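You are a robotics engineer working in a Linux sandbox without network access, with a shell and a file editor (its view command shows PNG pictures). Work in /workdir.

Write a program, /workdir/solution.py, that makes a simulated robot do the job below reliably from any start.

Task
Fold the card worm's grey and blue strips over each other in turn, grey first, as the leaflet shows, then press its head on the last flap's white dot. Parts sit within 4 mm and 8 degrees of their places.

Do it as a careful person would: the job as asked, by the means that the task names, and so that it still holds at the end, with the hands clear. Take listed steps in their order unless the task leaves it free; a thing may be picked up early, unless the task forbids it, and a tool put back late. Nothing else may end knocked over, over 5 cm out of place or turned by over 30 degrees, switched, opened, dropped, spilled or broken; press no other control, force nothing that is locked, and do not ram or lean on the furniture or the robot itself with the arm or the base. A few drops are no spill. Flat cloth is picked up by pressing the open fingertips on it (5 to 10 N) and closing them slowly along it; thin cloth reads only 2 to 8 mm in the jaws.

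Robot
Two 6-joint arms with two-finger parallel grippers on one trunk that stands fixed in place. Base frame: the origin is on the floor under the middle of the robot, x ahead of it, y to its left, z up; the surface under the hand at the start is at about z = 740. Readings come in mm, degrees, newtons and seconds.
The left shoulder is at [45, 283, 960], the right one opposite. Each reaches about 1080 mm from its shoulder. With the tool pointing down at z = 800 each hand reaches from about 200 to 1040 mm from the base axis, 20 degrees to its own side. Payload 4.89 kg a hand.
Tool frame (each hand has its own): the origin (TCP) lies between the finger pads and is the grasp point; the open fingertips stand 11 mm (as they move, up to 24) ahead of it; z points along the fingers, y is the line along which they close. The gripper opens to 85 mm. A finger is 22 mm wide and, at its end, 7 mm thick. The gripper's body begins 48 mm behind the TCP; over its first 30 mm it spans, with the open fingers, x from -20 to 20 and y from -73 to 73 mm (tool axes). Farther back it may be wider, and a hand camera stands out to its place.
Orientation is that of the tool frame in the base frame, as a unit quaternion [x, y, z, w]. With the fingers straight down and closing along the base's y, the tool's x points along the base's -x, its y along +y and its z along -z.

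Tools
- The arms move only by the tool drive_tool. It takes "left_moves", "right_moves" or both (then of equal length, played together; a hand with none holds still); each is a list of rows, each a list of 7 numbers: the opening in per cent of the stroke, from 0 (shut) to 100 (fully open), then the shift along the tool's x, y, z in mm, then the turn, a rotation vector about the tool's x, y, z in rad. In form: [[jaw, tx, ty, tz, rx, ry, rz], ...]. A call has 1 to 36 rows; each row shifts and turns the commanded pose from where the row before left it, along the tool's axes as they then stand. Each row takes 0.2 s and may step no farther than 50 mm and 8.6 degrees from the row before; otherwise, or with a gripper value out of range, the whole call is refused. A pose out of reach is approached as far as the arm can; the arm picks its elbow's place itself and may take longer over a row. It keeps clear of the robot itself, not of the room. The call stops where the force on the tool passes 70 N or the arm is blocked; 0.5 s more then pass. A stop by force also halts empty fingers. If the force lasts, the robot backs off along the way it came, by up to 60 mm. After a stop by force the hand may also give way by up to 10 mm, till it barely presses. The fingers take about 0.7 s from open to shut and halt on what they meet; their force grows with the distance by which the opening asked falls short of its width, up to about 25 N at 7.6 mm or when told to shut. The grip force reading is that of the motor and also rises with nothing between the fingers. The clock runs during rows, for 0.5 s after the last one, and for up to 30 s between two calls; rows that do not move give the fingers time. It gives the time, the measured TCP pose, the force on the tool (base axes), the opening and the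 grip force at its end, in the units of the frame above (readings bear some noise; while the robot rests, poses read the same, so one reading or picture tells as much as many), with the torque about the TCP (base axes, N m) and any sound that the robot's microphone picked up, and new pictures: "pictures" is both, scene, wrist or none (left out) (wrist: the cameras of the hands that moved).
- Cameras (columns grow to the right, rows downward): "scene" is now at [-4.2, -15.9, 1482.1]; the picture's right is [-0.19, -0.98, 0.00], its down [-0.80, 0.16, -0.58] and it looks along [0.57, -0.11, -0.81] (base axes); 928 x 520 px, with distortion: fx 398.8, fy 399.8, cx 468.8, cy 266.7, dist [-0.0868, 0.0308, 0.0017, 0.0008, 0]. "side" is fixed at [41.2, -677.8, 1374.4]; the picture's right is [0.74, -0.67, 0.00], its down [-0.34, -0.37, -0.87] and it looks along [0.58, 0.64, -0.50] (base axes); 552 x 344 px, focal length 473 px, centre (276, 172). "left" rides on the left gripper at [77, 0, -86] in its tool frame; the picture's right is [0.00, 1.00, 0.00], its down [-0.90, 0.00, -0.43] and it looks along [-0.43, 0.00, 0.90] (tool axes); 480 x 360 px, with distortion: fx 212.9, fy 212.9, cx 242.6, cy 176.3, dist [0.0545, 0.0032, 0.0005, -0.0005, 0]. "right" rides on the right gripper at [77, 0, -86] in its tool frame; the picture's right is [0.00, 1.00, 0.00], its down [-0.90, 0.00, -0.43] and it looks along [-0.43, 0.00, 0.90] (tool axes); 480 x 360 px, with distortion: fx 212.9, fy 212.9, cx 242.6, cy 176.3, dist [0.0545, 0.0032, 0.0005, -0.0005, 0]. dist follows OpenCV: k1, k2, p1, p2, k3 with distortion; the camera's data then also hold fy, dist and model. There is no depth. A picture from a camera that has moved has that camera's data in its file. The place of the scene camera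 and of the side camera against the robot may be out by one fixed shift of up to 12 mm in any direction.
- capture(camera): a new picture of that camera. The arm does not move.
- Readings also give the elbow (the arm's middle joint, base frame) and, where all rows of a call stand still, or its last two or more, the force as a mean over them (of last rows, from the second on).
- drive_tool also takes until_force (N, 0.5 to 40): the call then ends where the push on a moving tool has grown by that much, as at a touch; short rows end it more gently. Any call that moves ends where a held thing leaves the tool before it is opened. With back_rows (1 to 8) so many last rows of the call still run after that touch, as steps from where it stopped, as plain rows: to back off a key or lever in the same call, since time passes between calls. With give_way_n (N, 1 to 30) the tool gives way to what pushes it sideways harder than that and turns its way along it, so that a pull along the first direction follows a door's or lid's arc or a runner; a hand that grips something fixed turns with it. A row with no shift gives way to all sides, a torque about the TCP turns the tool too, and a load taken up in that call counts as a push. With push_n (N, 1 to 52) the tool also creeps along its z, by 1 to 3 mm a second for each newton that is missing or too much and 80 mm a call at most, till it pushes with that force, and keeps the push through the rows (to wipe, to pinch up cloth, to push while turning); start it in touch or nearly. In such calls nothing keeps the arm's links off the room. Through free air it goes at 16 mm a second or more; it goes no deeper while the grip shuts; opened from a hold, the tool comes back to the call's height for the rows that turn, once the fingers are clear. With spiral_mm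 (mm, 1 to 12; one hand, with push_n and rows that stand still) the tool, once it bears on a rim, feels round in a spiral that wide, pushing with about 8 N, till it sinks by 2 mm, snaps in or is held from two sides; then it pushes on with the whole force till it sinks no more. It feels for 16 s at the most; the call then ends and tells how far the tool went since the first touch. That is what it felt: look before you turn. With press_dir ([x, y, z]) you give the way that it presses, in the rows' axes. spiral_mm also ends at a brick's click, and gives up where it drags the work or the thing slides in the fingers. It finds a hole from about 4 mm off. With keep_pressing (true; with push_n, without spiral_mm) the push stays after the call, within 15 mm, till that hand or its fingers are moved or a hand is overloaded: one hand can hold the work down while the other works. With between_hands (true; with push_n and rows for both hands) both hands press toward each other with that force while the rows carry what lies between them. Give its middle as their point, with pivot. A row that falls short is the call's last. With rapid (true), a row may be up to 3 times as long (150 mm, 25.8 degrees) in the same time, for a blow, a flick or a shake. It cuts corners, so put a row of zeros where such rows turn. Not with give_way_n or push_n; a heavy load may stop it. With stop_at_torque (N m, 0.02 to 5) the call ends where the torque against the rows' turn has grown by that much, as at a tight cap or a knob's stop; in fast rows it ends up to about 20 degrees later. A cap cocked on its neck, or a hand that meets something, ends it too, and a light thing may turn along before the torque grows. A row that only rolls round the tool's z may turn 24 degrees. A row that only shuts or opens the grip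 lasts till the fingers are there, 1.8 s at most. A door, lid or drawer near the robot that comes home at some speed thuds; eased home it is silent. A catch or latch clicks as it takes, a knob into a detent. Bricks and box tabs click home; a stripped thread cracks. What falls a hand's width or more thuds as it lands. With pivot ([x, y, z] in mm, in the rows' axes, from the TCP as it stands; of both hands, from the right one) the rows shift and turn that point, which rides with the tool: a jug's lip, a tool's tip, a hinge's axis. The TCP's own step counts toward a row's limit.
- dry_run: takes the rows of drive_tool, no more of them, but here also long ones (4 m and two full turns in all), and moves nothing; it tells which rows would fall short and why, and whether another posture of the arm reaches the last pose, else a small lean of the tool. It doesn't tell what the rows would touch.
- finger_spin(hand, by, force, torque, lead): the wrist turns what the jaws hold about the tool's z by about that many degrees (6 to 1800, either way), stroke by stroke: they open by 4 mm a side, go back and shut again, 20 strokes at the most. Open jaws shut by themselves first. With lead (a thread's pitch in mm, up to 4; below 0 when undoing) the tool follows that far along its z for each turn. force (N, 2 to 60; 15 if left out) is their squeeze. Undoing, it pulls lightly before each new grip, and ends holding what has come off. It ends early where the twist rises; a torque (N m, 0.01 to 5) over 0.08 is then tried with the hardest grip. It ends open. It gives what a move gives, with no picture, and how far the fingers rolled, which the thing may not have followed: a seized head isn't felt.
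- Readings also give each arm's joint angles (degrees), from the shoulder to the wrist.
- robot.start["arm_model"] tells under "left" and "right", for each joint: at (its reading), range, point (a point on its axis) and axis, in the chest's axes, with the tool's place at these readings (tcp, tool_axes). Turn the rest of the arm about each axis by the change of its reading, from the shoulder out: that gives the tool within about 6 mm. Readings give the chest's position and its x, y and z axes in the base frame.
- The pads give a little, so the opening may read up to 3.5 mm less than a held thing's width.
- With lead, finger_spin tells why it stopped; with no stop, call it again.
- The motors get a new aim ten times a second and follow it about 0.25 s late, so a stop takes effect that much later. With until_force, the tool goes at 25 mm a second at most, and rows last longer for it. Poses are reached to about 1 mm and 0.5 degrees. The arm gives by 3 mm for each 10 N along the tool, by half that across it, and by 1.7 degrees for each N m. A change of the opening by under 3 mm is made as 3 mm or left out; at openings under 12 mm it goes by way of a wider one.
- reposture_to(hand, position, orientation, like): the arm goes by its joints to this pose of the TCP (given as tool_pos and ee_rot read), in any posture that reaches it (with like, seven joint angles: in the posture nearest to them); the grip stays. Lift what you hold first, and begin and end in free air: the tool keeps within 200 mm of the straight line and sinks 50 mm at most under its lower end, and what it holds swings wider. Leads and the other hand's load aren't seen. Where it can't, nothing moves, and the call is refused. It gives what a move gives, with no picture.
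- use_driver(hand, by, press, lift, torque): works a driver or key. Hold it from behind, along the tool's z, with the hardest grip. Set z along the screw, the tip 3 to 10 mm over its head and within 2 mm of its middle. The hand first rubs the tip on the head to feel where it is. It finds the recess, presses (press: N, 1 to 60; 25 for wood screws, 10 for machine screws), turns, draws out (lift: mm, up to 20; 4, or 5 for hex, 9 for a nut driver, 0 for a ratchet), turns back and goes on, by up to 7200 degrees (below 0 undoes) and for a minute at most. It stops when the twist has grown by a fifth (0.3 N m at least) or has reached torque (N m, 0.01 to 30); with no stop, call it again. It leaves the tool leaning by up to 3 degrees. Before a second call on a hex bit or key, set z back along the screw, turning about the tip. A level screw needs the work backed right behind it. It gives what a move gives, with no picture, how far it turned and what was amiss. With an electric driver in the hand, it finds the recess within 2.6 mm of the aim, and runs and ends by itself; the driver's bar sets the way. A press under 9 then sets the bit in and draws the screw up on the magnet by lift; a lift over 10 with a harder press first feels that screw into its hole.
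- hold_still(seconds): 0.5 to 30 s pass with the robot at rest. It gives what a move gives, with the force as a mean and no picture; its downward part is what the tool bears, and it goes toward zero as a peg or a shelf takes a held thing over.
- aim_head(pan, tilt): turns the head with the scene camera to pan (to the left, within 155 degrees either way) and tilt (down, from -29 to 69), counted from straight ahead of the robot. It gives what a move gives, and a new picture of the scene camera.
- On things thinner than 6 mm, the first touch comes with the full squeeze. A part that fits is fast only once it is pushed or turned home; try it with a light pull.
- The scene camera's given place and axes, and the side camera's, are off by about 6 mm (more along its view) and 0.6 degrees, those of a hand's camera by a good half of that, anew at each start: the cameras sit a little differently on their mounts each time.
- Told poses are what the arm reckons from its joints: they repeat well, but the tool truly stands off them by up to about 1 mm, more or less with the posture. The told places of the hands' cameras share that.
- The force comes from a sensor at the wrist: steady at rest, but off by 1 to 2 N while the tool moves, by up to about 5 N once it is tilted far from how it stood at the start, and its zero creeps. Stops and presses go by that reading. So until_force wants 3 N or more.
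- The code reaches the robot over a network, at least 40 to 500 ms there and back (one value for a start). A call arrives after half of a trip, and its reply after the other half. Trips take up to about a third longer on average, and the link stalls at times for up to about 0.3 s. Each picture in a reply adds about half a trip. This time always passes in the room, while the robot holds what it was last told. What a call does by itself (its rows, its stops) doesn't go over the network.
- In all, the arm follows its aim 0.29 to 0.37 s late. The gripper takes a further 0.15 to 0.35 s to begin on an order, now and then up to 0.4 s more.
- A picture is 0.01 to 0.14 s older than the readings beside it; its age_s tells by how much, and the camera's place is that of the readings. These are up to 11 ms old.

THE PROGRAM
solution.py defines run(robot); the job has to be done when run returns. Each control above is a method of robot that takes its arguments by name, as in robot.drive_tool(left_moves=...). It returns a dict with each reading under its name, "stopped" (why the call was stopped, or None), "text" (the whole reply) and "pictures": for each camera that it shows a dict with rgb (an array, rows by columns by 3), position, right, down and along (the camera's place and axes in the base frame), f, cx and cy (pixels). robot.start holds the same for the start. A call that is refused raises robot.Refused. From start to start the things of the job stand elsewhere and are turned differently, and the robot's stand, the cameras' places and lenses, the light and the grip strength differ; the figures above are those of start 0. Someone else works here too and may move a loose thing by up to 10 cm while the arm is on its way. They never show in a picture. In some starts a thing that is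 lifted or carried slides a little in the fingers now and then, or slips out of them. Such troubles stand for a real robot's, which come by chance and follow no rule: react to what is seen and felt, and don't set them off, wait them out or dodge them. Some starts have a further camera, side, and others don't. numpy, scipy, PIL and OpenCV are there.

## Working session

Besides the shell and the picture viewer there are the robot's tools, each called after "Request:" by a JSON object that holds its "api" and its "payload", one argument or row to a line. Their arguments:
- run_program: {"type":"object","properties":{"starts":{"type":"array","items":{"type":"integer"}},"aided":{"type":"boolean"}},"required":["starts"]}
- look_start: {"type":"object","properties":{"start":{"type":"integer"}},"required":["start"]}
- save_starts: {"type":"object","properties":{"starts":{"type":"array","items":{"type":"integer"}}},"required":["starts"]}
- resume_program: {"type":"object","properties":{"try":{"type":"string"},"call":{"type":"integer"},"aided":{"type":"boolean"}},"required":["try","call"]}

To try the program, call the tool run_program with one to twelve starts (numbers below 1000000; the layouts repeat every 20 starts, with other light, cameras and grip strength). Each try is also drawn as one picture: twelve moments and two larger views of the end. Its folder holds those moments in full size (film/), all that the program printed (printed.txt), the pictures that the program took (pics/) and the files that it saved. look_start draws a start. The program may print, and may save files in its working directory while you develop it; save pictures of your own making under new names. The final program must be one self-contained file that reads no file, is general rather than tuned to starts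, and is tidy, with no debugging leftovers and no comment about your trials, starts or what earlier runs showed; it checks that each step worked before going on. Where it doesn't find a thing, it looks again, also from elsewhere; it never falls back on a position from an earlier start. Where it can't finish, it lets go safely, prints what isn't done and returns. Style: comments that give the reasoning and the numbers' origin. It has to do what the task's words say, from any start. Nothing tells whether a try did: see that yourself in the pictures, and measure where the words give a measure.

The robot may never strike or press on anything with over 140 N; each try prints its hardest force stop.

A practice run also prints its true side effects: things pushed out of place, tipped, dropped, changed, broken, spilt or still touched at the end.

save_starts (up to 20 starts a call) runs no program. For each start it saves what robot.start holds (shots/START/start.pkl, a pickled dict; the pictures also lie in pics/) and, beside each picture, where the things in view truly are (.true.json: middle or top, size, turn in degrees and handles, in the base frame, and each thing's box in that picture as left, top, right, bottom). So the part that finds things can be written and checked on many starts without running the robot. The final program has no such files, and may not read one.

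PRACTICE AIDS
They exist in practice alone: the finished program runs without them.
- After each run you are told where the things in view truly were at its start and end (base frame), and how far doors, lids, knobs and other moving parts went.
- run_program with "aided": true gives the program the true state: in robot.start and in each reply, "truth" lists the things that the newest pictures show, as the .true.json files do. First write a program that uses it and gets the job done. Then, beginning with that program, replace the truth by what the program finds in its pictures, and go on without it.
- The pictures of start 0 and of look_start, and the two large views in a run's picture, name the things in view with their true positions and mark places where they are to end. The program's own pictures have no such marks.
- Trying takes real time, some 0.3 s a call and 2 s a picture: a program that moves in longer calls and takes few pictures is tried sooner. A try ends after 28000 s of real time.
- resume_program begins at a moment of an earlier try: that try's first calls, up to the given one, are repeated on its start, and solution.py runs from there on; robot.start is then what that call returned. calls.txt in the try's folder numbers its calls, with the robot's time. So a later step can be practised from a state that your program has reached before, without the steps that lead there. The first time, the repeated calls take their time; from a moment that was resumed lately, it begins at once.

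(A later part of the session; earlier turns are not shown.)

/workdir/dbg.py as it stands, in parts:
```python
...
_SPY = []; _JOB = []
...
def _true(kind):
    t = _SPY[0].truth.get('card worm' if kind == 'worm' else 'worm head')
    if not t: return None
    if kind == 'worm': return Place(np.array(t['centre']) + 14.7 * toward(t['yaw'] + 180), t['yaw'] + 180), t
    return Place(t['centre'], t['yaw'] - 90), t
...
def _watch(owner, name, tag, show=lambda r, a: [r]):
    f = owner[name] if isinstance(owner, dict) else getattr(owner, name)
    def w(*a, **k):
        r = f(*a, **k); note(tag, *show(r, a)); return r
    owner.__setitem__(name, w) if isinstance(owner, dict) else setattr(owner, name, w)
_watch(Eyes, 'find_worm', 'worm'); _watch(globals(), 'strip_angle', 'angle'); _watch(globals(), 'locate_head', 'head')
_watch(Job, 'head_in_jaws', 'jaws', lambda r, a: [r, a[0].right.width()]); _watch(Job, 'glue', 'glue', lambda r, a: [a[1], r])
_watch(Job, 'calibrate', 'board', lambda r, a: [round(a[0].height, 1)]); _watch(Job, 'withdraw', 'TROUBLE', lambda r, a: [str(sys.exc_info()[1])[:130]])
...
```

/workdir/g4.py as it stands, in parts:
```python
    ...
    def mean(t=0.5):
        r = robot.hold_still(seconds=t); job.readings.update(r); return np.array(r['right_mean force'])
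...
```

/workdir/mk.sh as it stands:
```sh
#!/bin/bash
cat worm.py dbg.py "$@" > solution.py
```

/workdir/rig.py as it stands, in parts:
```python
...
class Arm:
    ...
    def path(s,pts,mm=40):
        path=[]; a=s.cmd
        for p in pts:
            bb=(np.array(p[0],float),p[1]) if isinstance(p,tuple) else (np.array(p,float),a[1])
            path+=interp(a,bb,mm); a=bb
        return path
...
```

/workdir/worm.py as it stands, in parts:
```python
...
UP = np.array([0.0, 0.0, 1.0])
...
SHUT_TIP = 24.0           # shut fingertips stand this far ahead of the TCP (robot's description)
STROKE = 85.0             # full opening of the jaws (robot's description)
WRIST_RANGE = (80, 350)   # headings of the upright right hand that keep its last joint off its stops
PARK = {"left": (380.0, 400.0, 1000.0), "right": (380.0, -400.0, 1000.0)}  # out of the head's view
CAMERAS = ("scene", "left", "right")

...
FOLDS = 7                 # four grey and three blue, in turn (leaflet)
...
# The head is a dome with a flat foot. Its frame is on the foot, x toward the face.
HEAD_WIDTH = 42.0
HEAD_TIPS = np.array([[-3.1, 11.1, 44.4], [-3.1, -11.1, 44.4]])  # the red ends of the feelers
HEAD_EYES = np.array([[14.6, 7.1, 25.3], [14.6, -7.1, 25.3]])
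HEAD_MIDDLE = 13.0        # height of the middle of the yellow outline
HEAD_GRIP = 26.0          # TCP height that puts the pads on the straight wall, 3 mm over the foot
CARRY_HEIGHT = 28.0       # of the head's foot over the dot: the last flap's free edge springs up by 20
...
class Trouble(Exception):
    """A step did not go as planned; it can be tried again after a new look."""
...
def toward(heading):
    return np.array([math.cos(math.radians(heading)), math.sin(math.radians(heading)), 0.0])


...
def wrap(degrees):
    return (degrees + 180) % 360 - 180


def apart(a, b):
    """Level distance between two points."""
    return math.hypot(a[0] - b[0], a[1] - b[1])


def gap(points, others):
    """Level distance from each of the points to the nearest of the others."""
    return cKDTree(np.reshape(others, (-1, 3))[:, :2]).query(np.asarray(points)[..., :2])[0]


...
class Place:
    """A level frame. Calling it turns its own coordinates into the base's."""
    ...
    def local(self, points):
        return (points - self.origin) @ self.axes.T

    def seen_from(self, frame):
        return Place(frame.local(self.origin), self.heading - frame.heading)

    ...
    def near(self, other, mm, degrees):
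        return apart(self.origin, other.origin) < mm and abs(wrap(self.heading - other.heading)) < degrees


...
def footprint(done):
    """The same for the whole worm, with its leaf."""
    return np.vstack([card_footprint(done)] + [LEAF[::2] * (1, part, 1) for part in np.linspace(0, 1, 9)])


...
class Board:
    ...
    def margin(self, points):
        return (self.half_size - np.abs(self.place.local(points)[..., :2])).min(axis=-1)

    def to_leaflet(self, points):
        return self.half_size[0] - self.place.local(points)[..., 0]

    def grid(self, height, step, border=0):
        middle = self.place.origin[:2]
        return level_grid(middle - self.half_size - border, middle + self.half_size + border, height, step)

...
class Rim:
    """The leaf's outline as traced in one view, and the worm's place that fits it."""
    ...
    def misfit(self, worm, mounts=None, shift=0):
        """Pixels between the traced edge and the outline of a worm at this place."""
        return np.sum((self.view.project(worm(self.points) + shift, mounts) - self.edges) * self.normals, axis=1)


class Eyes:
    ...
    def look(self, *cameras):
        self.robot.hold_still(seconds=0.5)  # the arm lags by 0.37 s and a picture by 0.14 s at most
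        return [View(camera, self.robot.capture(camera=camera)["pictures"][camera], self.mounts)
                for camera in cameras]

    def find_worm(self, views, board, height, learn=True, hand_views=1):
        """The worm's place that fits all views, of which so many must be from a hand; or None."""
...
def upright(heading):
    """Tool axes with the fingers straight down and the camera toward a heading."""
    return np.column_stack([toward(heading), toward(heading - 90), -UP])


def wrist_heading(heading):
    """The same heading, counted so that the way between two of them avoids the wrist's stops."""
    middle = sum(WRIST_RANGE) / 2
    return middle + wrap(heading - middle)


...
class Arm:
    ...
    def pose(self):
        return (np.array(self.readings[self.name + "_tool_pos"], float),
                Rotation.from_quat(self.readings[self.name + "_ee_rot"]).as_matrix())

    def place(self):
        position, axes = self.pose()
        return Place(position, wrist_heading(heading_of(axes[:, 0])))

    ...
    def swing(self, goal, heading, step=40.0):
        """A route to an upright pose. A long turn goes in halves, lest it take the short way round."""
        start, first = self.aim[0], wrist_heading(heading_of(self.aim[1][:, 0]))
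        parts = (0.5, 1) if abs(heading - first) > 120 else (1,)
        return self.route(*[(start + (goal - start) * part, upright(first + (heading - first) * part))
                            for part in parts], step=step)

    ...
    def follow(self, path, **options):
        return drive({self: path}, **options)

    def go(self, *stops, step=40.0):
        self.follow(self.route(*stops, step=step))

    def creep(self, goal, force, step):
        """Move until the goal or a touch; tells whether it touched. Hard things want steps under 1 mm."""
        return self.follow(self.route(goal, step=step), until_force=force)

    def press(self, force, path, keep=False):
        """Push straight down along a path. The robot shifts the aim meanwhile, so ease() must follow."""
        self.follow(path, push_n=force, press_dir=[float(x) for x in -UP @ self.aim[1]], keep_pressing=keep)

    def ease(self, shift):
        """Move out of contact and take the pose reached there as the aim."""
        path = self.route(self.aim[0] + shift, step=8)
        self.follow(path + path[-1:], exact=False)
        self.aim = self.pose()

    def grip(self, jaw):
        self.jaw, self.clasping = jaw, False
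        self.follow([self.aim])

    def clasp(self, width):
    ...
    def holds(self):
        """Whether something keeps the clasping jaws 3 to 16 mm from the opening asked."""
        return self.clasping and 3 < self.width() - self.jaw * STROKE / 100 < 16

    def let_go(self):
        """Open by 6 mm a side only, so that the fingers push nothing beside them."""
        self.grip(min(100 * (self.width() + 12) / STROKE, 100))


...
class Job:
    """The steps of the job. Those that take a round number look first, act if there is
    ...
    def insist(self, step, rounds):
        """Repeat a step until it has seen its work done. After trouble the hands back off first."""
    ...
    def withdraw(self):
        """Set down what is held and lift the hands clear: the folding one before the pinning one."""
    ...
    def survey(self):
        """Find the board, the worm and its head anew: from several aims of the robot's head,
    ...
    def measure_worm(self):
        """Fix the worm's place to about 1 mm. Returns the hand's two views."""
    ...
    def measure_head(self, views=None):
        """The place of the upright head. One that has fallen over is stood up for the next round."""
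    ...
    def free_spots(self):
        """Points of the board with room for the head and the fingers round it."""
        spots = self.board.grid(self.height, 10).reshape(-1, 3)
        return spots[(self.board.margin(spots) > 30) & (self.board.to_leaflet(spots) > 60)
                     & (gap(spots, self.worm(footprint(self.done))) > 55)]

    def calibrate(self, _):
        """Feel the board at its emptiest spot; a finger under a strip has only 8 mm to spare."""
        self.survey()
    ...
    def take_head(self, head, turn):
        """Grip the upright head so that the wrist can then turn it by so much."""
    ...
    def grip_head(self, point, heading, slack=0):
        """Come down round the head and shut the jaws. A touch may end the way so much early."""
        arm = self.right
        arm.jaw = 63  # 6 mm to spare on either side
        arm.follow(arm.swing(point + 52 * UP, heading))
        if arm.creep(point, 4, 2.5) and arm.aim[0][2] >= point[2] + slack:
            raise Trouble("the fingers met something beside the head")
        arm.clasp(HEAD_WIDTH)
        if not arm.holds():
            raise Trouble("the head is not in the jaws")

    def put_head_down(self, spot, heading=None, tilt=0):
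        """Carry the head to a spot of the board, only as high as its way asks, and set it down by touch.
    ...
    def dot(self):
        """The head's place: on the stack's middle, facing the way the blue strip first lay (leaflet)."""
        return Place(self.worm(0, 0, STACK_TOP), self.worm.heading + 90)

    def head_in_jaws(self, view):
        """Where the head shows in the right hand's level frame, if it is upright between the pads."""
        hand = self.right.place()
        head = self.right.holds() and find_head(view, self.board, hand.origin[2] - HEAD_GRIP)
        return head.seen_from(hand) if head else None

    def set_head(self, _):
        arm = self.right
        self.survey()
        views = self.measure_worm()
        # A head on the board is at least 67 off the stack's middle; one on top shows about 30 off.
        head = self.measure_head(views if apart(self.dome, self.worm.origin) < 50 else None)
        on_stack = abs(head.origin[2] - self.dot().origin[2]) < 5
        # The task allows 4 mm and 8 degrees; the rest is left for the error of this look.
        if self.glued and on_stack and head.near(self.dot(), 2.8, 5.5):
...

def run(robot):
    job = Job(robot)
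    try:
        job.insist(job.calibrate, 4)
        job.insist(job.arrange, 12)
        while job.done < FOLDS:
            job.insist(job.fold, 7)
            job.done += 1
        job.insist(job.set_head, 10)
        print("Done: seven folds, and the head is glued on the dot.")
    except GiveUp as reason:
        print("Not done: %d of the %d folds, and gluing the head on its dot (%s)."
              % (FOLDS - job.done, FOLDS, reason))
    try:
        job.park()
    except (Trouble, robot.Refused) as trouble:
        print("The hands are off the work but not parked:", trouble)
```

```bash
cd /workdir && cat > f6.py <<'E'

def MAIN(robot):
    job = Job(robot); arm = job.right; r = _SPY[0]._r
    for park in ((480, 520, 1000), (520, 650, 1000), (420, 760, 1000)):
        PARK['left'] = park; job.park(); print(park, job.readings['left_joint angles'], job.readings['left_elbow'])
        for x in (200, 240, 280, 330, 420, 600):
            row = []
            for y in (-380, -330, -280, -200, 0, 140, 200, 260, 320):
                aim = arm.aim; P = lambda h, z, off: (np.array([x, y, z]) - off * toward(h), upright(h)); cell = ''
                for group in ([P(270, 879., 45), P(270, 859., 45)], [P(180, 879., 0), P(90, 859., 45)], [P(180, 879., 0), P(90, 772., 0), P(180, 772., 0), P(270, 772., 0), P(350, 772., 0)]):
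                    rows = arm.rows(group); arm.aim = aim
                    t = r.dry_run(right_moves=rows)['text']
                    cell += 'A' if 'other arm' in t else 'B' if 'body' in t else 'X' if 'short' in t else '.'
                    if (x, y) in ((420, -380), (600, 320)) and cell[-1] == 'X' and park[0] == 480: print(t[:230].replace('\n', ' '))
                row.append(cell)
            print(x, *row)
SAVE = False
E
./mk.sh f6.py
```

```text
(no output)
```

Request:
{"api": "run_program", "payload": {
  "starts": [6],
  "aided": true
}}

```text
start 6: the program ran to its end; ended at 33 s after 490 calls; force stops 0; side effects: none; picture: runs/051_start6/film.png
truly, at the start (base frame, mm): card worm middle [416.0, 91.0, 762.0], turned -59.0 degrees; worm head middle [422.0, -39.0, 772.0], turned 39.0 degrees; concertina leaflet middle [641.0, 83.0, 882.0], turned -87.0 degrees; blue tape gun middle [564.0, 427.0, 769.0], turned 5.0 degrees; card worm third grey flap middle [340.0, 220.0, 769.0], turned to -0.0 degrees (shut 180.0, open 0.0); card worm second grey flap middle [363.0, 181.0, 771.0], turned to -0.7 degrees (shut -180.0, open 0.0); card worm last grey flap middle [312.0, 267.0, 766.0], turned to -0.0 degrees (shut -180.0, open 0.0); card worm first grey flap middle [385.0, 142.0, 773.0], turned to -2.2 degrees (shut 180.0, open 0.0); concertina project board middle [482.0, 74.0, 744.0], turned -87.0 degrees
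truly, at the end (base frame, mm): card worm middle [416.0, 91.0, 762.0], turned -59.0 degrees; worm head middle [422.0, -39.0, 772.0], turned 39.0 degrees; brown carton back bottom flap middle [446.0, 670.0, 752.0], turned to 0.0 degrees (shut 90.0, open 0.0); brown carton left bottom flap middle [450.0, 875.0, 749.0], turned to 0.0 degrees (shut 90.0, open 0.0); brown carton right bottom flap middle [450.0, 635.0, 745.0], turned to -0.0 degrees (shut 90.0, open 0.0); brown carton back wall middle [540.0, 670.0, 752.0], turned to 178.0 degrees (shut 90.0, open 0.0); brown carton left wall middle [540.0, 875.0, 749.0], turned to 2.0 degrees (shut 90.0, open 0.0); brown carton right wall middle [540.0, 635.0, 745.0], turned to 2.0 degrees (shut 90.0, open 0.0); brown carton back top flap middle [634.0, 670.0, 752.0], turned to 0.0 degrees (shut 90.0, open 0.0); brown carton front top flap middle [634.0, 840.0, 742.0], turned to 0.0 degrees (shut 90.0, open 0.0); brown carton left top flap middle [630.0, 875.0, 749.0], turned to 0.0 degrees (shut 90.0, open 0.0); brown carton right top flap middle [630.0, 635.0, 745.0], turned to -0.0 degrees (shut 90.0, open 0.0); blue tape gun middle [564.0, 427.0, 769.0], turned 5.0 degrees
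truly, parts that move: card worm third grey flap turns from 180 (shut) to 0 (open) degrees: -0 at the start, -0 to -0 on the way, -0 at the end; card worm second grey flap turns from -180 (shut) to 0 (open) degrees: -0.7 at the start, -0.7 to -0.7 on the way, -0.7 at the end; card worm last grey flap turns from -180 (shut) to 0 (open) degrees: -0 at the start, -0 to -0 on the way, -0 at the end; card worm first grey flap turns from 180 (shut) to 0 (open) degrees: -2.2 at the start, -2.2 to -2.2 on the way, -2.2 at the end; brown carton right bottom flap turns from 90 (shut) to 0 (open) degrees: -0 at the start, -0 to -0 on the way, -0 at the end; brown carton right wall turns from 90 (shut) to 0 (open) degrees: 2 at the start, 2 to 2 on the way, 2 at the end; brown carton back bottom flap turns from 90 (shut) to 0 (open) degrees: 0 at the start, 0 to 0 on the way, 0 at the end; brown carton back wall turns from 90 (shut) to 0 (open) degrees: 178 at the start, 178 to 178 on the way, 178 at the end
(480, 520, 1000) [-31.5, -7.6, 0.0, 118.3, 110.7, 90.0, -31.5] [16.0, 385.0, 1381.0]
200 BBB BBB .BB ..B ..B A.B AAA AAA AAA
240 BBB .BB .BB ... ... ... AAA AAA AAA
280 .BB ..B ..B ... ... ... ..A AAA AAA
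330 ..X ..X ... ... ... ... ... ... ...
right hand would fall short: row 5 (row 5: joint 6 at its end (1 is at the shoulder); short by 2.0 mm and 9.0 degrees; another posture of the arm reaches the last pose)
420 ..X ... ... ... ... ... ... ... ...
right hand would fall short: row 1, 2 (row 1: joint 3 at its end (1 is at the shoulder); short by 45.0 mm and 5.0 degrees; no clear posture reaches the last pose from here; it does with the tool turned by [30.0, 0.0, 0.0] degrees 
right hand would fall short: row 1 (row 1: joint 3 at its end (1 is at the shoulder); short by 5.0 mm and 0.0 degrees; another posture of the arm reaches the last pose)
right hand would fall short: row 1 (row 1: joint 3 at its end (1 is at the shoulder); short by 5.0 mm and 0.0 degrees; another posture of the arm reaches the last pose)
600 ..X ... ... ... ... ... ... ... XXX
(520, 650, 1000) [-41.7, 4.2, 0.0, 106.9, 111.1, 89.9, -41.7] [87.9, 435.7, 1383.9]
200 BBB BBB .BB ..B ..B ..B AAA AAA AAA
240 BBB .BB .BB ... ... ... AAA AAA AAA
280 .BB ..B ..B ... ... ... ..A AAA AAA
330 ..X ..X ... ... ... ... ... ... .AA
420 ..X ... ... ... ... ... ... ... ...
600 ..X ... ... ... ... ... ... ... XXX
(420, 760, 1000) [-59.1, 1.6, 0.0, 109.8, 111.3, 89.8, -59.2] [72.1, 426.9, 1385.0]
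200 BBB BBB .BB ..B ..B ..B AAA AAA AAA
240 BBB .BB .BB ... ... ... A.A AAA AAA
280 .BB ..B ..B ... ... ... ... AAA AAA
330 ..X ..X ... ... ... ... ... .AA AAA
420 ..X ... ... ... ... ... ... ... ...
600 ..X ... ... ... ... ... ... ... XXX
END 2 999 1 999 0 999 0 head [-129.2   61.8] z [749.0, 795.0] yaw 98.0 tilt 0
```

```bash
cd /workdir && python3 - <<'E'
s=open('worm.py').read()
a=s.index("    def set_head(self, _):"); b=s.index("def run(robot):")
new='''    def set_head(self, number):
        """Make the next move toward: the head standing on the dot, pressed, and tested."""
        self.survey()
        views = self.measure_worm()
        # A head on the board is at least 67 off the stack's middle; one on top shows about 30 off.
        head = self.measure_head(views if apart(self.dome, self.worm.origin) < 50 else None)
        on_stack = abs(head.origin[2] - self.dot().origin[2]) < 5
        # The task allows 4 mm and 8 degrees, less this look's error. A loose head is easy to move,
        # so the first rounds ask for better, which leaves room for a shift under the press.
        mm, degrees = (3.2, 6) if self.glued or number > 4 else (2, 4)
        if not (on_stack and head.near(self.dot(), mm, degrees)):
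            self.glued = False
            self.place_head(head, on_stack)
        elif self.glued:
            return True
        else:
            self.press_head(head)
            self.take_head(head, 0)
            self.glued = self.worm_follows()
            self.release_head(head(0, 0, HEAD_GRIP))
        return False

    def place_head(self, head, on_stack):
        """Stand the head on the dot."""
        arm = self.right
        self.take_head(head, wrap(self.dot().heading - head.heading))
        hand, held = arm.place(), self.head_in_jaws(*self.eyes.look("right"))
        if on_stack:
            self.peel_head()
        if not (held and held.near(head.seen_from(hand), 5, 15)):
            self.start_head_anew("the head is askew in the jaws")
        # The jaws centre the head between them; along the pads the look from above is the truer one.
        seat = hand.local(head.origin) * (1, 0, 1)
        heading = wrist_heading(self.dot().heading - held.heading)
        goal = Place(self.dot().origin, heading)(-seat)
        arm.go(np.array([*arm.aim[0][:2], goal[2] + CARRY_HEIGHT]), step=12)
        arm.follow(arm.swing(goal + CARRY_HEIGHT * UP, heading, step=20))

        views = self.eyes.look("right", "scene")
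        worm = self.eyes.find_worm(views, self.board, self.height, learn=False)
        carried = self.head_in_jaws(views[0])
        if not (worm and worm.near(self.worm, 3, 5) and carried and carried.near(held, 10, 30)):
            self.worm = worm or self.worm
            self.start_head_anew("the worm has moved, or the head hangs askew")
        self.release_head(goal)

    def start_head_anew(self, reason):
        """Stand the held head on the nearest free spot of the board, and end this round."""
        spots = self.free_spots()
        self.put_head_down(spots[gap(spots, self.right.aim[0]).argmin()])
        raise Trouble(reason)

    def release_head(self, grip):
        """Lower the hand to where the head stands on the stack, or to a touch if it slid, and let go."""
        arm = self.right
        goal = np.array([*grip[:2], grip[2]])
        arm.go(goal + 12 * UP, step=8)
        arm.creep(goal + 0.5 * UP, 3, 0.7)
        arm.let_go()
        arm.ease(70 * UP)

    def press_head(self, head):
        """Press the head on the dot with one fingertip on its crown, 3 mm before the feelers.

        It must be free for this: the jaws would hold it a little askew, so that it bears on its
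        rim, beside the dot. The glue takes from about 3 N on; give it three times that for 3 s.
        """
        arm, opening = self.right, 32  # the other finger passes 7 mm behind the head
        crown = head(3.5 - opening / 2, 0, HEAD_HEIGHT + SHUT_TIP)
        arm.jaw = 100 * opening / STROKE
        arm.follow(arm.swing(crown + 35 * UP, wrist_heading(head.heading - 90)))
        arm.go(crown + 12 * UP, step=8)
        if not arm.creep(crown - 6 * UP, 3, 0.7):
            raise Trouble("the head is not under the finger")
        arm.press(PRESS, [arm.aim] * 15)
        arm.ease(35 * UP)

    def worm_follows(self):
        """Lift the gripped head off the stack a little. If it is glued on, the light worm leaves its place."""
        arm, places = self.right, []
        for rise in (0, LIFT):
            arm.go(arm.aim[0] + rise * UP, step=4)
            places.append(self.eyes.find_worm(self.eyes.look("right"), self.board, self.height, learn=False))
        before, after = places
        if not (before and arm.holds()):
            raise Trouble("the test of the glue could not be judged")
        return not (after and after.near(before, 2.5, 4))

    def peel_head(self):
        """Lift the gripped head off the stack. If it is glued on, a press on its rim pries it loose."""
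        arm, (position, axes) = self.right, self.right.aim
        for tilt in (3, -3, 5, -5):
            if not self.worm_follows():
                return
            arm.go((position + 5 * UP, axes @ Rotation.from_euler("x", tilt, degrees=True).as_matrix()), step=4)
            arm.press(20, [arm.aim] * 10)
            arm.ease(8 * UP)
            arm.go((position, axes), step=4)
        raise Trouble("the head is glued on beside its place")


'''
s=s[:a]+new+s[b:]
s=s.replace('''HEAD_WIDTH = 42.0
''','''HEAD_WIDTH = 42.0
HEAD_HEIGHT = 36.0        # of the crown, between the feelers
PRESS = 10
LIFT = 20
''')
s=s.replace('''PARK = {"left": (380.0, 400.0, 1000.0), "right": (380.0, -400.0, 1000.0)}  # out of the head's view
''','''SHOULDERS = np.array([[45.0, 283.0, 960.0], [45.0, -283.0, 960.0]])  # (robot's description)
# The hands wait out of the scene camera's view, the left one also out of the right one's way.
PARK = {"left": (480.0, 520.0, 1000.0), "right": (380.0, -400.0, 1000.0)}
''')
s=s.replace('''        """Points of the board with room for the head and the fingers round it."""
        spots = self.board.grid(self.height, 10).reshape(-1, 3)
        return spots[(self.board.margin(spots) > 30) & (self.board.to_leaflet(spots) > 60)
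                     & (gap(spots, self.worm(footprint(self.done))) > 55)]''','''        """Points of the board with room for the head and the fingers round it.

        Within 290 mm of a shoulder the right arm would meet the robot's body or the left arm.
        """
        spots = self.board.grid(self.height, 10).reshape(-1, 3)
        return spots[(self.board.margin(spots) > 30) & (self.board.to_leaflet(spots) > 60)
                     & (gap(spots, self.worm(footprint(self.done))) > 55) & (gap(spots, SHOULDERS) > 290)]''')
s=s.replace('''        job.insist(job.set_head, 10)
''','''        job.insist(job.set_head, 16)
''')
s=s.replace('''        print("Not done: %d of the %d folds, and gluing the head on its dot (%s)."
              % (FOLDS - job.done, FOLDS, reason))''','''        folds = "folds %d to %d, and " % (job.done + 1, FOLDS) if job.done < FOLDS else ""
        print("Not done: %sgluing the head on its dot (%s)." % (folds, reason))''')
open('worm.py','w').write(s)
d=open('dbg.py').read()
d=d.replace("_watch(Job, 'glue', 'glue', lambda r, a: [a[1], r])","_watch(Job, 'worm_follows', 'follows')")
open('dbg.py','w').write(d)
E
cat > g5.py <<'E'

SAVE = False; QUIET = QUIET + ('follows',)
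def MAIN(robot):
    global PRESS, LIFT
    job = Job(robot); job.done = 7; arm = job.right
    seen = []; f = job.eyes.find_worm
    def fw(*a, **k):
        r = f(*a, **k); seen.append(r); return r
    job.eyes.find_worm = fw
    job.set_head(0)
    for F, L in PLAN:
        PRESS, LIFT = F, L
        views = job.measure_worm(); head = job.measure_head(views)
        line = 'F%g L%g head %s %.1f' % (F, L, np.round(job.worm.local(head.origin)[:2], 1), wrap(head.heading - job.dot().heading))
        if F: job.press_head(head)
        job.take_head(head, 0); aim = arm.aim
        s = job.worm_follows(); a, b = seen[-2:]
        line += ' -> %s (%s) true tilt %s' % (s, b and '%.1f %.1f' % (apart(a.origin, b.origin), wrap(a.heading - b.heading)), _true('worm')[1]['tilt'])
        job.release_head(head(0, 0, HEAD_GRIP))
        if s:
            views = job.measure_worm(); head = job.measure_head(views); n = len(seen)
            line += ' then %s %.1f' % (np.round(job.worm.local(head.origin)[:2], 1), wrap(head.heading - job.dot().heading))
            try: job.place_head(head, True)
            except Trouble as t: line += str(t); job.withdraw()
            line += ' peels %d' % ((len(seen) - n - 1) // 2 - 1)
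        print(line)
PLAN = [(0, 20), (10, 20), (0, 20), (10, 15), (6, 20), (10, 25), (15, 20), (6, 15), (10, 20), (15, 20)]
E
./mk.sh g5.py; grep -n "park<survey<set_head" runs/045_start28/trace.txt | head -1 | cut -c1-50
```

```text
270:288 596.2 park<survey<set_head l,r  | L [379.6
```

Request:
{"api": "resume_program", "payload": {
  "try": "045_start22",
  "call": 287,
  "aided": true
}}

```text
start 22: the program crashed; ended at 837 s after 113 calls; force stops 0; side effects: worm head is still touched; picture: runs/052_start22/film.png
truly, at the start (base frame, mm): card worm middle [491.0, -73.0, 762.0], turned -94.0 degrees; worm head middle [389.0, 83.0, 772.0], turned 31.0 degrees; concertina leaflet middle [691.0, 22.0, 882.0], turned -89.0 degrees; card worm last grey flap middle [506.0, 131.0, 766.0], turned to -0.0 degrees (shut -180.0, open 0.0); blue tape gun middle [614.0, 377.0, 769.0], turned 5.0 degrees; card worm third grey flap middle [502.0, 76.0, 769.0], turned to -0.0 degrees (shut 180.0, open 0.0); card worm second grey flap middle [499.0, 32.0, 771.0], turned to -0.7 degrees (shut -180.0, open 0.0); concertina project board middle [532.0, 19.0, 744.0], turned -89.0 degrees; card worm first grey flap middle [495.0, -13.0, 773.0], turned to -2.2 degrees (shut 180.0, open 0.0); card worm first blue flap middle [447.0, -55.0, 773.0], turned to -0.6 degrees (shut 180.0, open 0.0); card worm second blue flap middle [402.0, -52.0, 773.0], turned to -0.0 degrees (shut -180.0, open 0.0)
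truly, at the end (base frame, mm): card worm middle [438.0, -10.0, 762.0], turned -45.0 degrees; worm head middle [427.0, 0.0, 810.0], turned -46.0 degrees; card worm third blue flap middle [437.0, 9.0, 785.0], turned to 180.7 degrees (shut 180.0, open 0.0); card worm last grey flap middle [421.0, 7.0, 786.0], turned to -181.5 degrees (shut -180.0, open 0.0); card worm third grey flap middle [428.0, 1.0, 783.0], turned to 180.9 degrees (shut 180.0, open 0.0); card worm second blue flap middle [428.0, 1.0, 781.0], turned to -181.4 degrees (shut -180.0, open 0.0); card worm second grey flap middle [428.0, 1.0, 779.0], turned to -180.7 degrees (shut -180.0, open 0.0); card worm first blue flap middle [428.0, 1.0, 777.0], turned to 180.7 degrees (shut 180.0, open 0.0); card worm first grey flap middle [428.0, 1.0, 775.0], turned to 180.7 degrees (shut 180.0, open 0.0); concertina project board middle [533.0, 19.0, 744.0], turned -89.0 degrees; concertina leaflet middle [691.0, 22.0, 882.0], turned -89.0 degrees; brown carton right bottom flap middle [500.0, 585.0, 745.0], turned to -0.0 degrees (shut 90.0, open 0.0); brown carton back bottom flap middle [496.0, 620.0, 752.0], turned to 0.0 degrees (shut 90.0, open 0.0); brown carton right wall middle [590.0, 585.0, 745.0], turned to 2.0 degrees (shut 90.0, open 0.0); brown carton back wall middle [590.0, 620.0, 752.0], turned to 178.0 degrees (shut 90.0, open 0.0); blue tape gun middle [614.0, 377.0, 769.0], turned 5.0 degrees
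truly, parts that move: card worm last grey flap turns from -180 (shut) to 0 (open) degrees: -0 at the start, -181.9 to 0.3 on the way, -181.5 at the end; card worm third grey flap turns from 180 (shut) to 0 (open) degrees: -0 at the start, -1 to 181.4 on the way, 180.9 at the end; card worm second grey flap turns from -180 (shut) to 0 (open) degrees: -0.7 at the start, -181.1 to 1.8 on the way, -180.7 at the end; card worm first grey flap turns from 180 (shut) to 0 (open) degrees: -2.2 at the start, -2.2 to 184 on the way, 180.7 at the end; card worm first blue flap turns from 180 (shut) to 0 (open) degrees: -0.6 at the start, -0.7 to 181 on the way, 180.7 at the end; card worm second blue flap turns from -180 (shut) to 0 (open) degrees: -0 at the start, -181.8 to 0.6 on the way, -181.4 at the end; brown carton right bottom flap turns from 90 (shut) to 0 (open) degrees: -0 at the start, -0 to -0 on the way, -0 at the end; brown carton back bottom flap turns from 90 (shut) to 0 (open) degrees: 0 at the start, 0 to 0 on the way, 0 at the end
F0 L20 head [1.1 1.8] 0.3 -> True (9.5 12.1) true tilt 12 then [1.2 1.8] 0.1 peels 2
Traceback (most recent call last):
  File "solution.py", line 1307, in run
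    try: (MAIN or _run)(_SPY[0]); _verdict()
         ~~~~~~~~~~~~~~^^^^^^^^^
  File "solution.py", line 1326, in MAIN
    if F: job.press_head(head)
          ~~~~~~~~~~~~~~^^^^^^
  File "solution.py", line 1195, in press_head
    raise Trouble("the head is not under the finger")
<run_path>.Trouble: the head is not under the finger
```

```bash
cd /workdir && sed -e 's/| L \[[^|]*|/|/' runs/052_start22/trace.txt | grep -v "hover<\|look<" | cut -c1-150
```

```text
1 631.6 park<survey<set_head l,r  | R [381.0, -400.8, 999.9] [-0.5, 0.2, -0.2] 85.3
2 632.8 aim_head<survey<set_head pan=0,tilt=60  | R [380.9, -400.8, 999.9] [-0.4, 0.2, -0.1] 85.3
   # worm (426.2 -0.8 749.0 134.1) err -0.6 0.6 0.1
   # head (366.8 -171.5 749.0 -60.3) err -0.2 0.5 0.7
20 670.5 grip_head<take_head<place_head r  | R [365.4, -173.1, 824.5] [0.0, -0.3, 0.5] 53.1
21 675.6 creep<grip_head<take_head r,until_force=4  | R [365.7, -172.9, 772.2] [0.0, -0.3, 0.0] 53.1
22 677.0 grip<clasp<grip_head r  | R [365.5, -173.0, 772.3] [-0.2, -0.2, 0.5] 41.2
   # jaws (-3.8 1.0 -26.0 43.9) 41.2
25 680.8 go<place_head<set_head r  | R [365.1, -173.4, 835.6] [-0.1, 0.1, -0.6] 41.2
26 683.7 place_head<set_head<MAIN r  | R [423.3, -1.2, 834.5] [0.0, 0.0, -0.7] 41.2
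   # worm (426.5 -1.1 749.0 134.2) err -0.3 0.3 0.2
   # jaws (-2.9 1.3 -26.0 44.6) 41.2
30 687.6 go<release_head<place_head r  | R [422.8, -2.0, 818.0] [-0.1, 0.2, 0.0] 41.2
31 691.5 creep<release_head<place_head r,until_force=3 touch | R [423.0, -1.7, 810.4] [-0.2, 0.7, 1.4] 41.2
32 692.9 grip<let_go<release_head r  | R [423.0, -1.7, 810.4] [-0.2, 0.3, 0.5] 52.7
33 695.8 ease<release_head<place_head r  | R [422.8, -1.5, 880.6] [-0.1, 0.2, -0.1] 52.7
   # worm (426.2 -0.7 749.0 134.1) err -0.6 0.7 0.1
   # head (424.1 -1.2 787.0 -135.5) err -0.9 0.8 -0.5
42 712.6 grip_head<take_head<MAIN r  | R [424.5, -1.1, 864.8] [-0.3, -0.7, 0.2] 54.0
43 717.7 creep<grip_head<take_head r,until_force=4  | R [424.2, -1.1, 812.9] [-0.3, 0.3, 0.4] 54.0
44 719.4 grip<clasp<grip_head r  | R [425.2, -1.0, 813.0] [0.0, 0.4, 0.5] 40.7
45 720.5 go<worm_follows<MAIN r  | R [425.1, -1.0, 813.0] [0.0, 0.3, 0.6] 40.7
   # worm (426.3 -0.7 749.0 134.3) err -1.5 -0.2 0.3
48 724.3 go<worm_follows<MAIN r  | R [424.1, -1.3, 832.6] [-0.1, 0.2, -1.3] 40.7
   # worm (431.0 -8.9 749.0 122.1) err 0.2 -3.5 -11.9
   # follows True
51 727.3 go<release_head<MAIN r  | R [424.1, -1.2, 824.5] [0.2, 0.1, -0.6] 40.7
52 731.6 creep<release_head<MAIN r,until_force=3  | R [424.9, -1.2, 813.0] [-0.1, -0.1, 0.3] 40.7
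53 733.1 grip<let_go<release_head r  | R [424.9, -1.0, 812.0] [-0.3, -0.3, 0.3] 53.1
54 736.0 ease<release_head<MAIN r  | R [424.5, -1.2, 882.9] [-0.3, 0.3, -0.1] 53.1
   # worm (426.5 -0.1 749.0 134.2) err -1.3 0.3 0.2
   # head (424.4 -0.5 787.0 -135.7) err -0.6 0.5 -0.7
63 753.7 grip_head<take_head<place_head r  | R [423.9, -0.8, 864.9] [-0.2, 0.0, 0.4] 54.4
64 758.8 creep<grip_head<take_head r,until_force=4  | R [424.4, -0.5, 812.9] [-0.2, -0.1, 0.1] 54.4
65 760.5 grip<clasp<grip_head r  | R [424.4, -0.5, 813.0] [0.0, 0.2, 0.6] 40.7
   # jaws (0.9 1.4 -26.0 75.0) 40.7
68 763.1 go<worm_follows<peel_head r  | R [424.4, -0.6, 813.0] [0.1, 0.2, 0.6] 40.7
   # worm (426.1 -0.8 749.0 134.4) err -1.7 -0.4 0.4
71 767.1 go<worm_follows<peel_head r  | R [424.2, -0.8, 832.6] [-0.2, 0.0, -0.5] 40.7
   # worm (426.8 -0.3 749.0 141.2) err -1.0 0.1 7.2
   # follows True
74 770.7 go<peel_head<place_head r  | R [424.6, -0.8, 817.9] [-0.3, 0.1, 0.3] 40.7
75 773.6 press<peel_head<place_head r,push_n=20,keep_pressing=False  | R [424.9, -0.5, 813.0] [-2.2, -1.4, 18.9] 40.7
76 774.9 ease<peel_head<place_head r  | R [424.1, -1.3, 813.9] [0.5, 0.5, 1.2] 40.7
77 776.1 go<peel_head<place_head r  | R [424.8, -0.5, 812.9] [-0.3, -0.4, 1.7] 40.7
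78 777.2 go<worm_follows<peel_head r  | R [424.8, -0.5, 812.9] [-0.1, 0.0, 1.4] 40.7
   # worm (426.6 -0.3 749.0 134.3) err -1.2 0.1 0.3
81 781.0 go<worm_follows<peel_head r  | R [424.3, 0.0, 831.7] [0.1, 0.2, -1.3] 40.7
   # worm (431.1 -7.4 749.0 122.4) err -0.6 -4.0 -11.6
   # follows True
84 784.8 go<peel_head<place_head r  | R [424.9, -0.3, 817.5] [0.3, 0.1, 0.0] 40.7
85 787.7 press<peel_head<place_head r,push_n=20,keep_pressing=False  | R [425.3, -0.2, 812.9] [-2.7, -1.6, 19.7] 40.7
86 789.0 ease<peel_head<place_head r  | R [424.6, -0.2, 813.9] [0.2, -0.3, 1.5] 40.7
87 790.1 go<peel_head<place_head r  | R [424.2, -0.9, 813.3] [0.4, 0.6, 0.7] 40.7
88 791.2 go<worm_follows<peel_head r  | R [424.1, -0.9, 813.3] [0.2, 0.9, 1.2] 40.7
   # worm (426.7 0.7 749.0 134.5) err -0.9 0.3 -0.5
91 795.0 go<worm_follows<peel_head r  | R [424.2, -0.7, 832.1] [-0.1, -0.4, -0.2] 40.7
   # worm (427.0 0.5 749.0 135.6) err -0.6 0.1 0.6
   # follows False
94 798.0 go<place_head<MAIN r  | R [424.2, -1.2, 839.7] [-0.1, 0.0, -0.6] 40.7
95 799.0 place_head<MAIN<run r  | R [426.7, 0.2, 840.0] [-0.2, -0.1, -0.1] 40.7
   # worm (427.1 1.1 749.0 135.2) err -0.5 0.7 0.2
   # jaws (0.7 1.5 -26.0 74.7) 40.7
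99 803.1 go<release_head<place_head r  | R [426.6, 0.1, 824.1] [0.1, 0.0, 0.2] 40.7
100 807.6 creep<release_head<place_head r,until_force=3  | R [426.7, 0.2, 813.1] [-0.3, 0.3, 1.3] 40.7
101 808.8 grip<let_go<release_head r  | R [426.6, 0.1, 812.1] [0.0, 0.2, 0.0] 53.1
102 811.8 ease<release_head<place_head r  | R [426.2, -0.4, 882.6] [-0.1, 0.4, -0.2] 53.1
   # worm (427.1 1.4 749.0 134.3) err -0.5 1.0 -0.7
   # head (426.7 0.5 787.0 -136.6) err -0.3 0.5 -0.6
111 829.1 press_head<MAIN<run r  | R [436.3, 8.6, 881.4] [-0.2, 0.1, 0.0] 31.5
112 830.6 go<press_head<MAIN r  | R [435.5, 9.0, 858.4] [0.1, 0.3, 0.5] 31.5
113 836.6 creep<press_head<MAIN r,until_force=3  | R [436.3, 8.9, 841.1] [-0.5, 0.0, 3.0] 31.5
```

```bash
cd /workdir && python3 - <<'E'
s=open('worm.py').read()
def rep(a,b):
    global s
    assert s.count(a)==1,(s.count(a),a); s=s.replace(a,b)
rep('''        goal = np.array([*grip[:2], grip[2]])
        arm.go(goal + 12 * UP, step=8)
        arm.creep(goal + 0.5 * UP, 3, 0.7)
''','''        arm.settle()
        arm.go(grip + 12 * UP, step=8)
        arm.creep(grip + 1.5 * UP, 3, 0.7)  # the last bit is left to its weight, too little for the glue
''')
rep('''        self.follow(path + path[-1:], exact=False)
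        self.aim = self.pose()
''','''        self.follow(path + path[-1:], exact=False)
        self.settle()

    def settle(self):
        """Take the pose reached in free air as the aim; over a long way the two part by up to 2 mm."""
        self.aim = self.pose()
''')
rep('''        """Move out of contact and take the pose reached there as the aim."""''','''        """Move out of contact, where the pose can be trusted as the aim again."""''')
rep('''        arm.follow(arm.swing(point + 52 * UP, heading))
''','''        arm.follow(arm.swing(point + 52 * UP, heading))
        arm.settle()
''')
rep('''        arm.go(crown + 12 * UP, step=8)
        if not arm.creep(crown - 6 * UP, 3, 0.7):''','''        arm.settle()
        arm.go(crown + 16 * UP, step=8)
        if not arm.creep(crown - 8 * UP, 3, 0.7):''')
rep("HEAD_HEIGHT = 36.0 ","HEAD_HEIGHT = 33.0 ")
rep('''            self.take_head(head, 0)
            self.glued''','''            self.grip_head(head(0, 0, HEAD_GRIP), wrist_heading(head.heading))
            self.glued''')
a=s.index("    def worm_follows(self):"); b=s.index("def run(robot):")
s=s[:a]+'''    def worm_follows(self):
        """Whether the worm has left its place with the lifted head, as it does if that is glued on."""
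        view, = self.eyes.look("right")
        if not self.right.holds():
            raise Trouble("the head is not in the jaws")
        rim = Rim(view, self.worm)
        _DATA.append((len(rim.points), np.median(np.abs(rim.misfit(self.worm))) if len(rim.points) else 0, np.mean(np.abs(rim.misfit(self.worm))) if len(rim.points) else 0))
        worm = self.eyes.find_worm([view], self.board, self.height, learn=False)
        return not (worm and worm.near(self.worm, 2.5, 4))

    def peel_head(self):
        """Lift the gripped head off the stack. If it is glued on, a press on its rim pries it loose."""
        arm, (position, axes) = self.right, self.right.aim
        for tilt in (3, -3, 5, -5, None):
            arm.go((position + LIFT * UP, axes), step=4)
            if not self.worm_follows():
                return
            if tilt:
                arm.go((position + 5 * UP, axes @ Rotation.from_euler("x", tilt, degrees=True).as_matrix()), step=4)
                arm.press(20, [arm.aim] * 10)
                arm.ease(15 * UP)
        raise Trouble("the head is glued on beside its place")


'''+s[b:]
rep('''            self.glued = self.worm_follows()
''','''            self.right.go(head(0, 0, HEAD_GRIP + LIFT), step=4)
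            self.glued = self.worm_follows()
''')
open('worm.py','w').write(s)
E
cat > g5.py <<'E'

SAVE = False; QUIET = QUIET + ('follows',); _DATA = []
def MAIN(robot):
    global PRESS, LIFT
    job = Job(robot); job.done = 7; arm = job.right
    seen = []; f = job.eyes.find_worm
    def fw(*a, **k):
        r = f(*a, **k); seen.append(r); return r
    job.eyes.find_worm = fw
    job.set_head(0)
    for F, L, H in PLAN:
        PRESS, LIFT = F, L
        views = job.measure_worm(); head = job.measure_head(views)
        line = 'F%g L%g H%g head %s %.1f' % (F, L, H, np.round(job.worm.local(head.origin)[:2], 1), wrap(head.heading - job.dot().heading))
        if F: job.press_head(head)
        job.grip_head(head(0, 0, HEAD_GRIP), H); arm.go(head(0, 0, HEAD_GRIP + LIFT), step=4)
        s = job.worm_follows(); a, b = job.worm, seen[-1]
        line += ' -> %s (%s) n%d %.1f %.1f true tilt %s' % (s, b and '%.1f %.1f' % (apart(a.origin, b.origin), wrap(a.heading - b.heading)), *_DATA[-1], _true('worm')[1]['tilt'])
        job.release_head(head(0, 0, HEAD_GRIP))
        if s:
            views = job.measure_worm(); head = job.measure_head(views); n = len(_DATA)
            line += ' then %s %.1f' % (np.round(job.worm.local(head.origin)[:2], 1), wrap(head.heading - job.dot().heading))
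            try: job.place_head(head, True)
            except Trouble as t: line += str(t); job.withdraw()
            line += ' peel ' + ' '.join('n%d:%.1f' % d[:2] for d in _DATA[n:])
        print(line)
PLAN = [(0, 20, 225), (10, 20, 225), (0, 20, 135), (10, 20, 135), (0, 20, 315), (10, 20, 315), (6, 20, 180), (6, 20, 270), (15, 20, 90), (15, 15, 225), (10, 15, 225), (10, 25, 225)]
E
./mk.sh g5.py
```

```text
(no output)
```

Request:
{"api": "resume_program", "payload": {
  "try": "045_start22",
  "call": 287,
  "aided": true
}}

```text
start 22: the program ran to its end; ended at 1459 s after 383 calls; force stops 0; side effects: none; picture: runs/053_start22/film.png
truly, at the start (base frame, mm): card worm middle [491.0, -73.0, 762.0], turned -94.0 degrees; worm head middle [389.0, 83.0, 772.0], turned 31.0 degrees; concertina leaflet middle [691.0, 22.0, 882.0], turned -89.0 degrees; card worm last grey flap middle [506.0, 131.0, 766.0], turned to -0.0 degrees (shut -180.0, open 0.0); blue tape gun middle [614.0, 377.0, 769.0], turned 5.0 degrees; card worm third grey flap middle [502.0, 76.0, 769.0], turned to -0.0 degrees (shut 180.0, open 0.0); card worm second grey flap middle [499.0, 32.0, 771.0], turned to -0.7 degrees (shut -180.0, open 0.0); concertina project board middle [532.0, 19.0, 744.0], turned -89.0 degrees; card worm first grey flap middle [495.0, -13.0, 773.0], turned to -2.2 degrees (shut 180.0, open 0.0); card worm first blue flap middle [447.0, -55.0, 773.0], turned to -0.6 degrees (shut 180.0, open 0.0); card worm second blue flap middle [402.0, -52.0, 773.0], turned to -0.0 degrees (shut -180.0, open 0.0)
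truly, at the end (base frame, mm): card worm middle [442.0, -11.0, 762.0], turned -46.0 degrees; worm head middle [424.0, 5.0, 810.0], turned -47.0 degrees; card worm last grey flap middle [425.0, 7.0, 786.0], turned to -181.4 degrees (shut -180.0, open 0.0); card worm third blue flap middle [441.0, 8.0, 785.0], turned to 180.7 degrees (shut 180.0, open 0.0); card worm third grey flap middle [432.0, 0.0, 783.0], turned to 180.7 degrees (shut 180.0, open 0.0); card worm second blue flap middle [431.0, 0.0, 781.0], turned to -181.3 degrees (shut -180.0, open 0.0); card worm second grey flap middle [431.0, 0.0, 779.0], turned to -180.7 degrees (shut -180.0, open 0.0); card worm first blue flap middle [432.0, 0.0, 777.0], turned to 180.7 degrees (shut 180.0, open 0.0); card worm first grey flap middle [432.0, 0.0, 775.0], turned to 180.7 degrees (shut 180.0, open 0.0); concertina project board middle [533.0, 19.0, 744.0], turned -89.0 degrees; brown carton right bottom flap middle [500.0, 585.0, 745.0], turned to -0.0 degrees (shut 90.0, open 0.0); concertina leaflet middle [691.0, 22.0, 882.0], turned -89.0 degrees; brown carton back bottom flap middle [496.0, 620.0, 752.0], turned to 0.0 degrees (shut 90.0, open 0.0); brown carton right wall middle [590.0, 585.0, 745.0], turned to 2.0 degrees (shut 90.0, open 0.0); brown carton back wall middle [590.0, 620.0, 752.0], turned to 178.0 degrees (shut 90.0, open 0.0); blue tape gun middle [614.0, 377.0, 769.0], turned 5.0 degrees
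truly, parts that move: card worm last grey flap turns from -180 (shut) to 0 (open) degrees: -0 at the start, -182 to -0 on the way, -181.4 at the end; card worm third grey flap turns from 180 (shut) to 0 (open) degrees: -0 at the start, -0 to 181.2 on the way, 180.7 at the end; card worm second grey flap turns from -180 (shut) to 0 (open) degrees: -0.7 at the start, -180.9 to -0.7 on the way, -180.7 at the end; card worm first grey flap turns from 180 (shut) to 0 (open) degrees: -2.2 at the start, -2.2 to 180.9 on the way, 180.7 at the end; card worm first blue flap turns from 180 (shut) to 0 (open) degrees: -0.6 at the start, -0.6 to 180.9 on the way, 180.7 at the end; card worm second blue flap turns from -180 (shut) to 0 (open) degrees: -0 at the start, -181.8 to -0 on the way, -181.3 at the end; brown carton right bottom flap turns from 90 (shut) to 0 (open) degrees: -0 at the start, -0 to -0 on the way, -0 at the end; brown carton back bottom flap turns from 90 (shut) to 0 (open) degrees: 0 at the start, 0 to 0 on the way, 0 at the end
95 816s TROUBLE the head is glued on beside its place
F0 L20 H225 head [0.5 0.3] -0.3 -> True (7.9 1.1) n59 5.0 5.3 true tilt 12 then [1.4 0.4] -0.2the head is glued on beside its place peel n59:5.1 n78:2.0 n78:1.6 n78:1.6 n77:1.6
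162 952s TROUBLE the head is glued on beside its place
F10 L20 H225 head [3.9 1.2] 0.0 -> True (7.6 1.2) n58 4.7 5.1 true tilt 12 then [3.9 1.2] 0.0the head is glued on beside its place peel n60:3.9 n83:2.6 n84:3.5 n80:3.7 n83:4.8
F0 L20 H135 head [6.6 4.9] 0.5 -> False (1.0 1.2) n59 0.9 0.9 true tilt 0
F10 L20 H135 head [7.3 4.5] 0.2 -> False (1.1 1.5) n59 0.9 0.9 true tilt 0
F0 L20 H315 head [7.5 4.5] 0.3 -> False (0.5 0.1) n71 0.4 0.5 true tilt 0
F10 L20 H315 head [8.1 3.9] 0.4 -> False (0.6 0.1) n72 0.5 0.5 true tilt 0
F6 L20 H180 head [8. 3.] 0.5 -> False (0.7 -0.5) n68 0.6 0.6 true tilt 0
F6 L20 H270 head [8.1 3.2] 0.4 -> False (0.3 -0.0) n80 0.3 0.3 true tilt 0
F15 L20 H90 head [8.8 2.9] 0.4 -> False (0.5 0.1) n57 0.5 0.5 true tilt 0
F15 L15 H225 head [9.2 2.7] 0.4 -> False (0.7 0.4) n82 0.2 0.5 true tilt 0
F10 L15 H225 head [9.1 2.5] -1.6 -> False (0.2 0.4) n78 0.3 0.4 true tilt 0
F10 L25 H225 head [8.8 1.8] -1.7 -> False (0.1 0.7) n80 0.3 0.4 true tilt 0
END 181 181 181 181 181 181 181 head [9.3 1.8] z [787.0, 834.0] yaw -1.0 tilt 1
```

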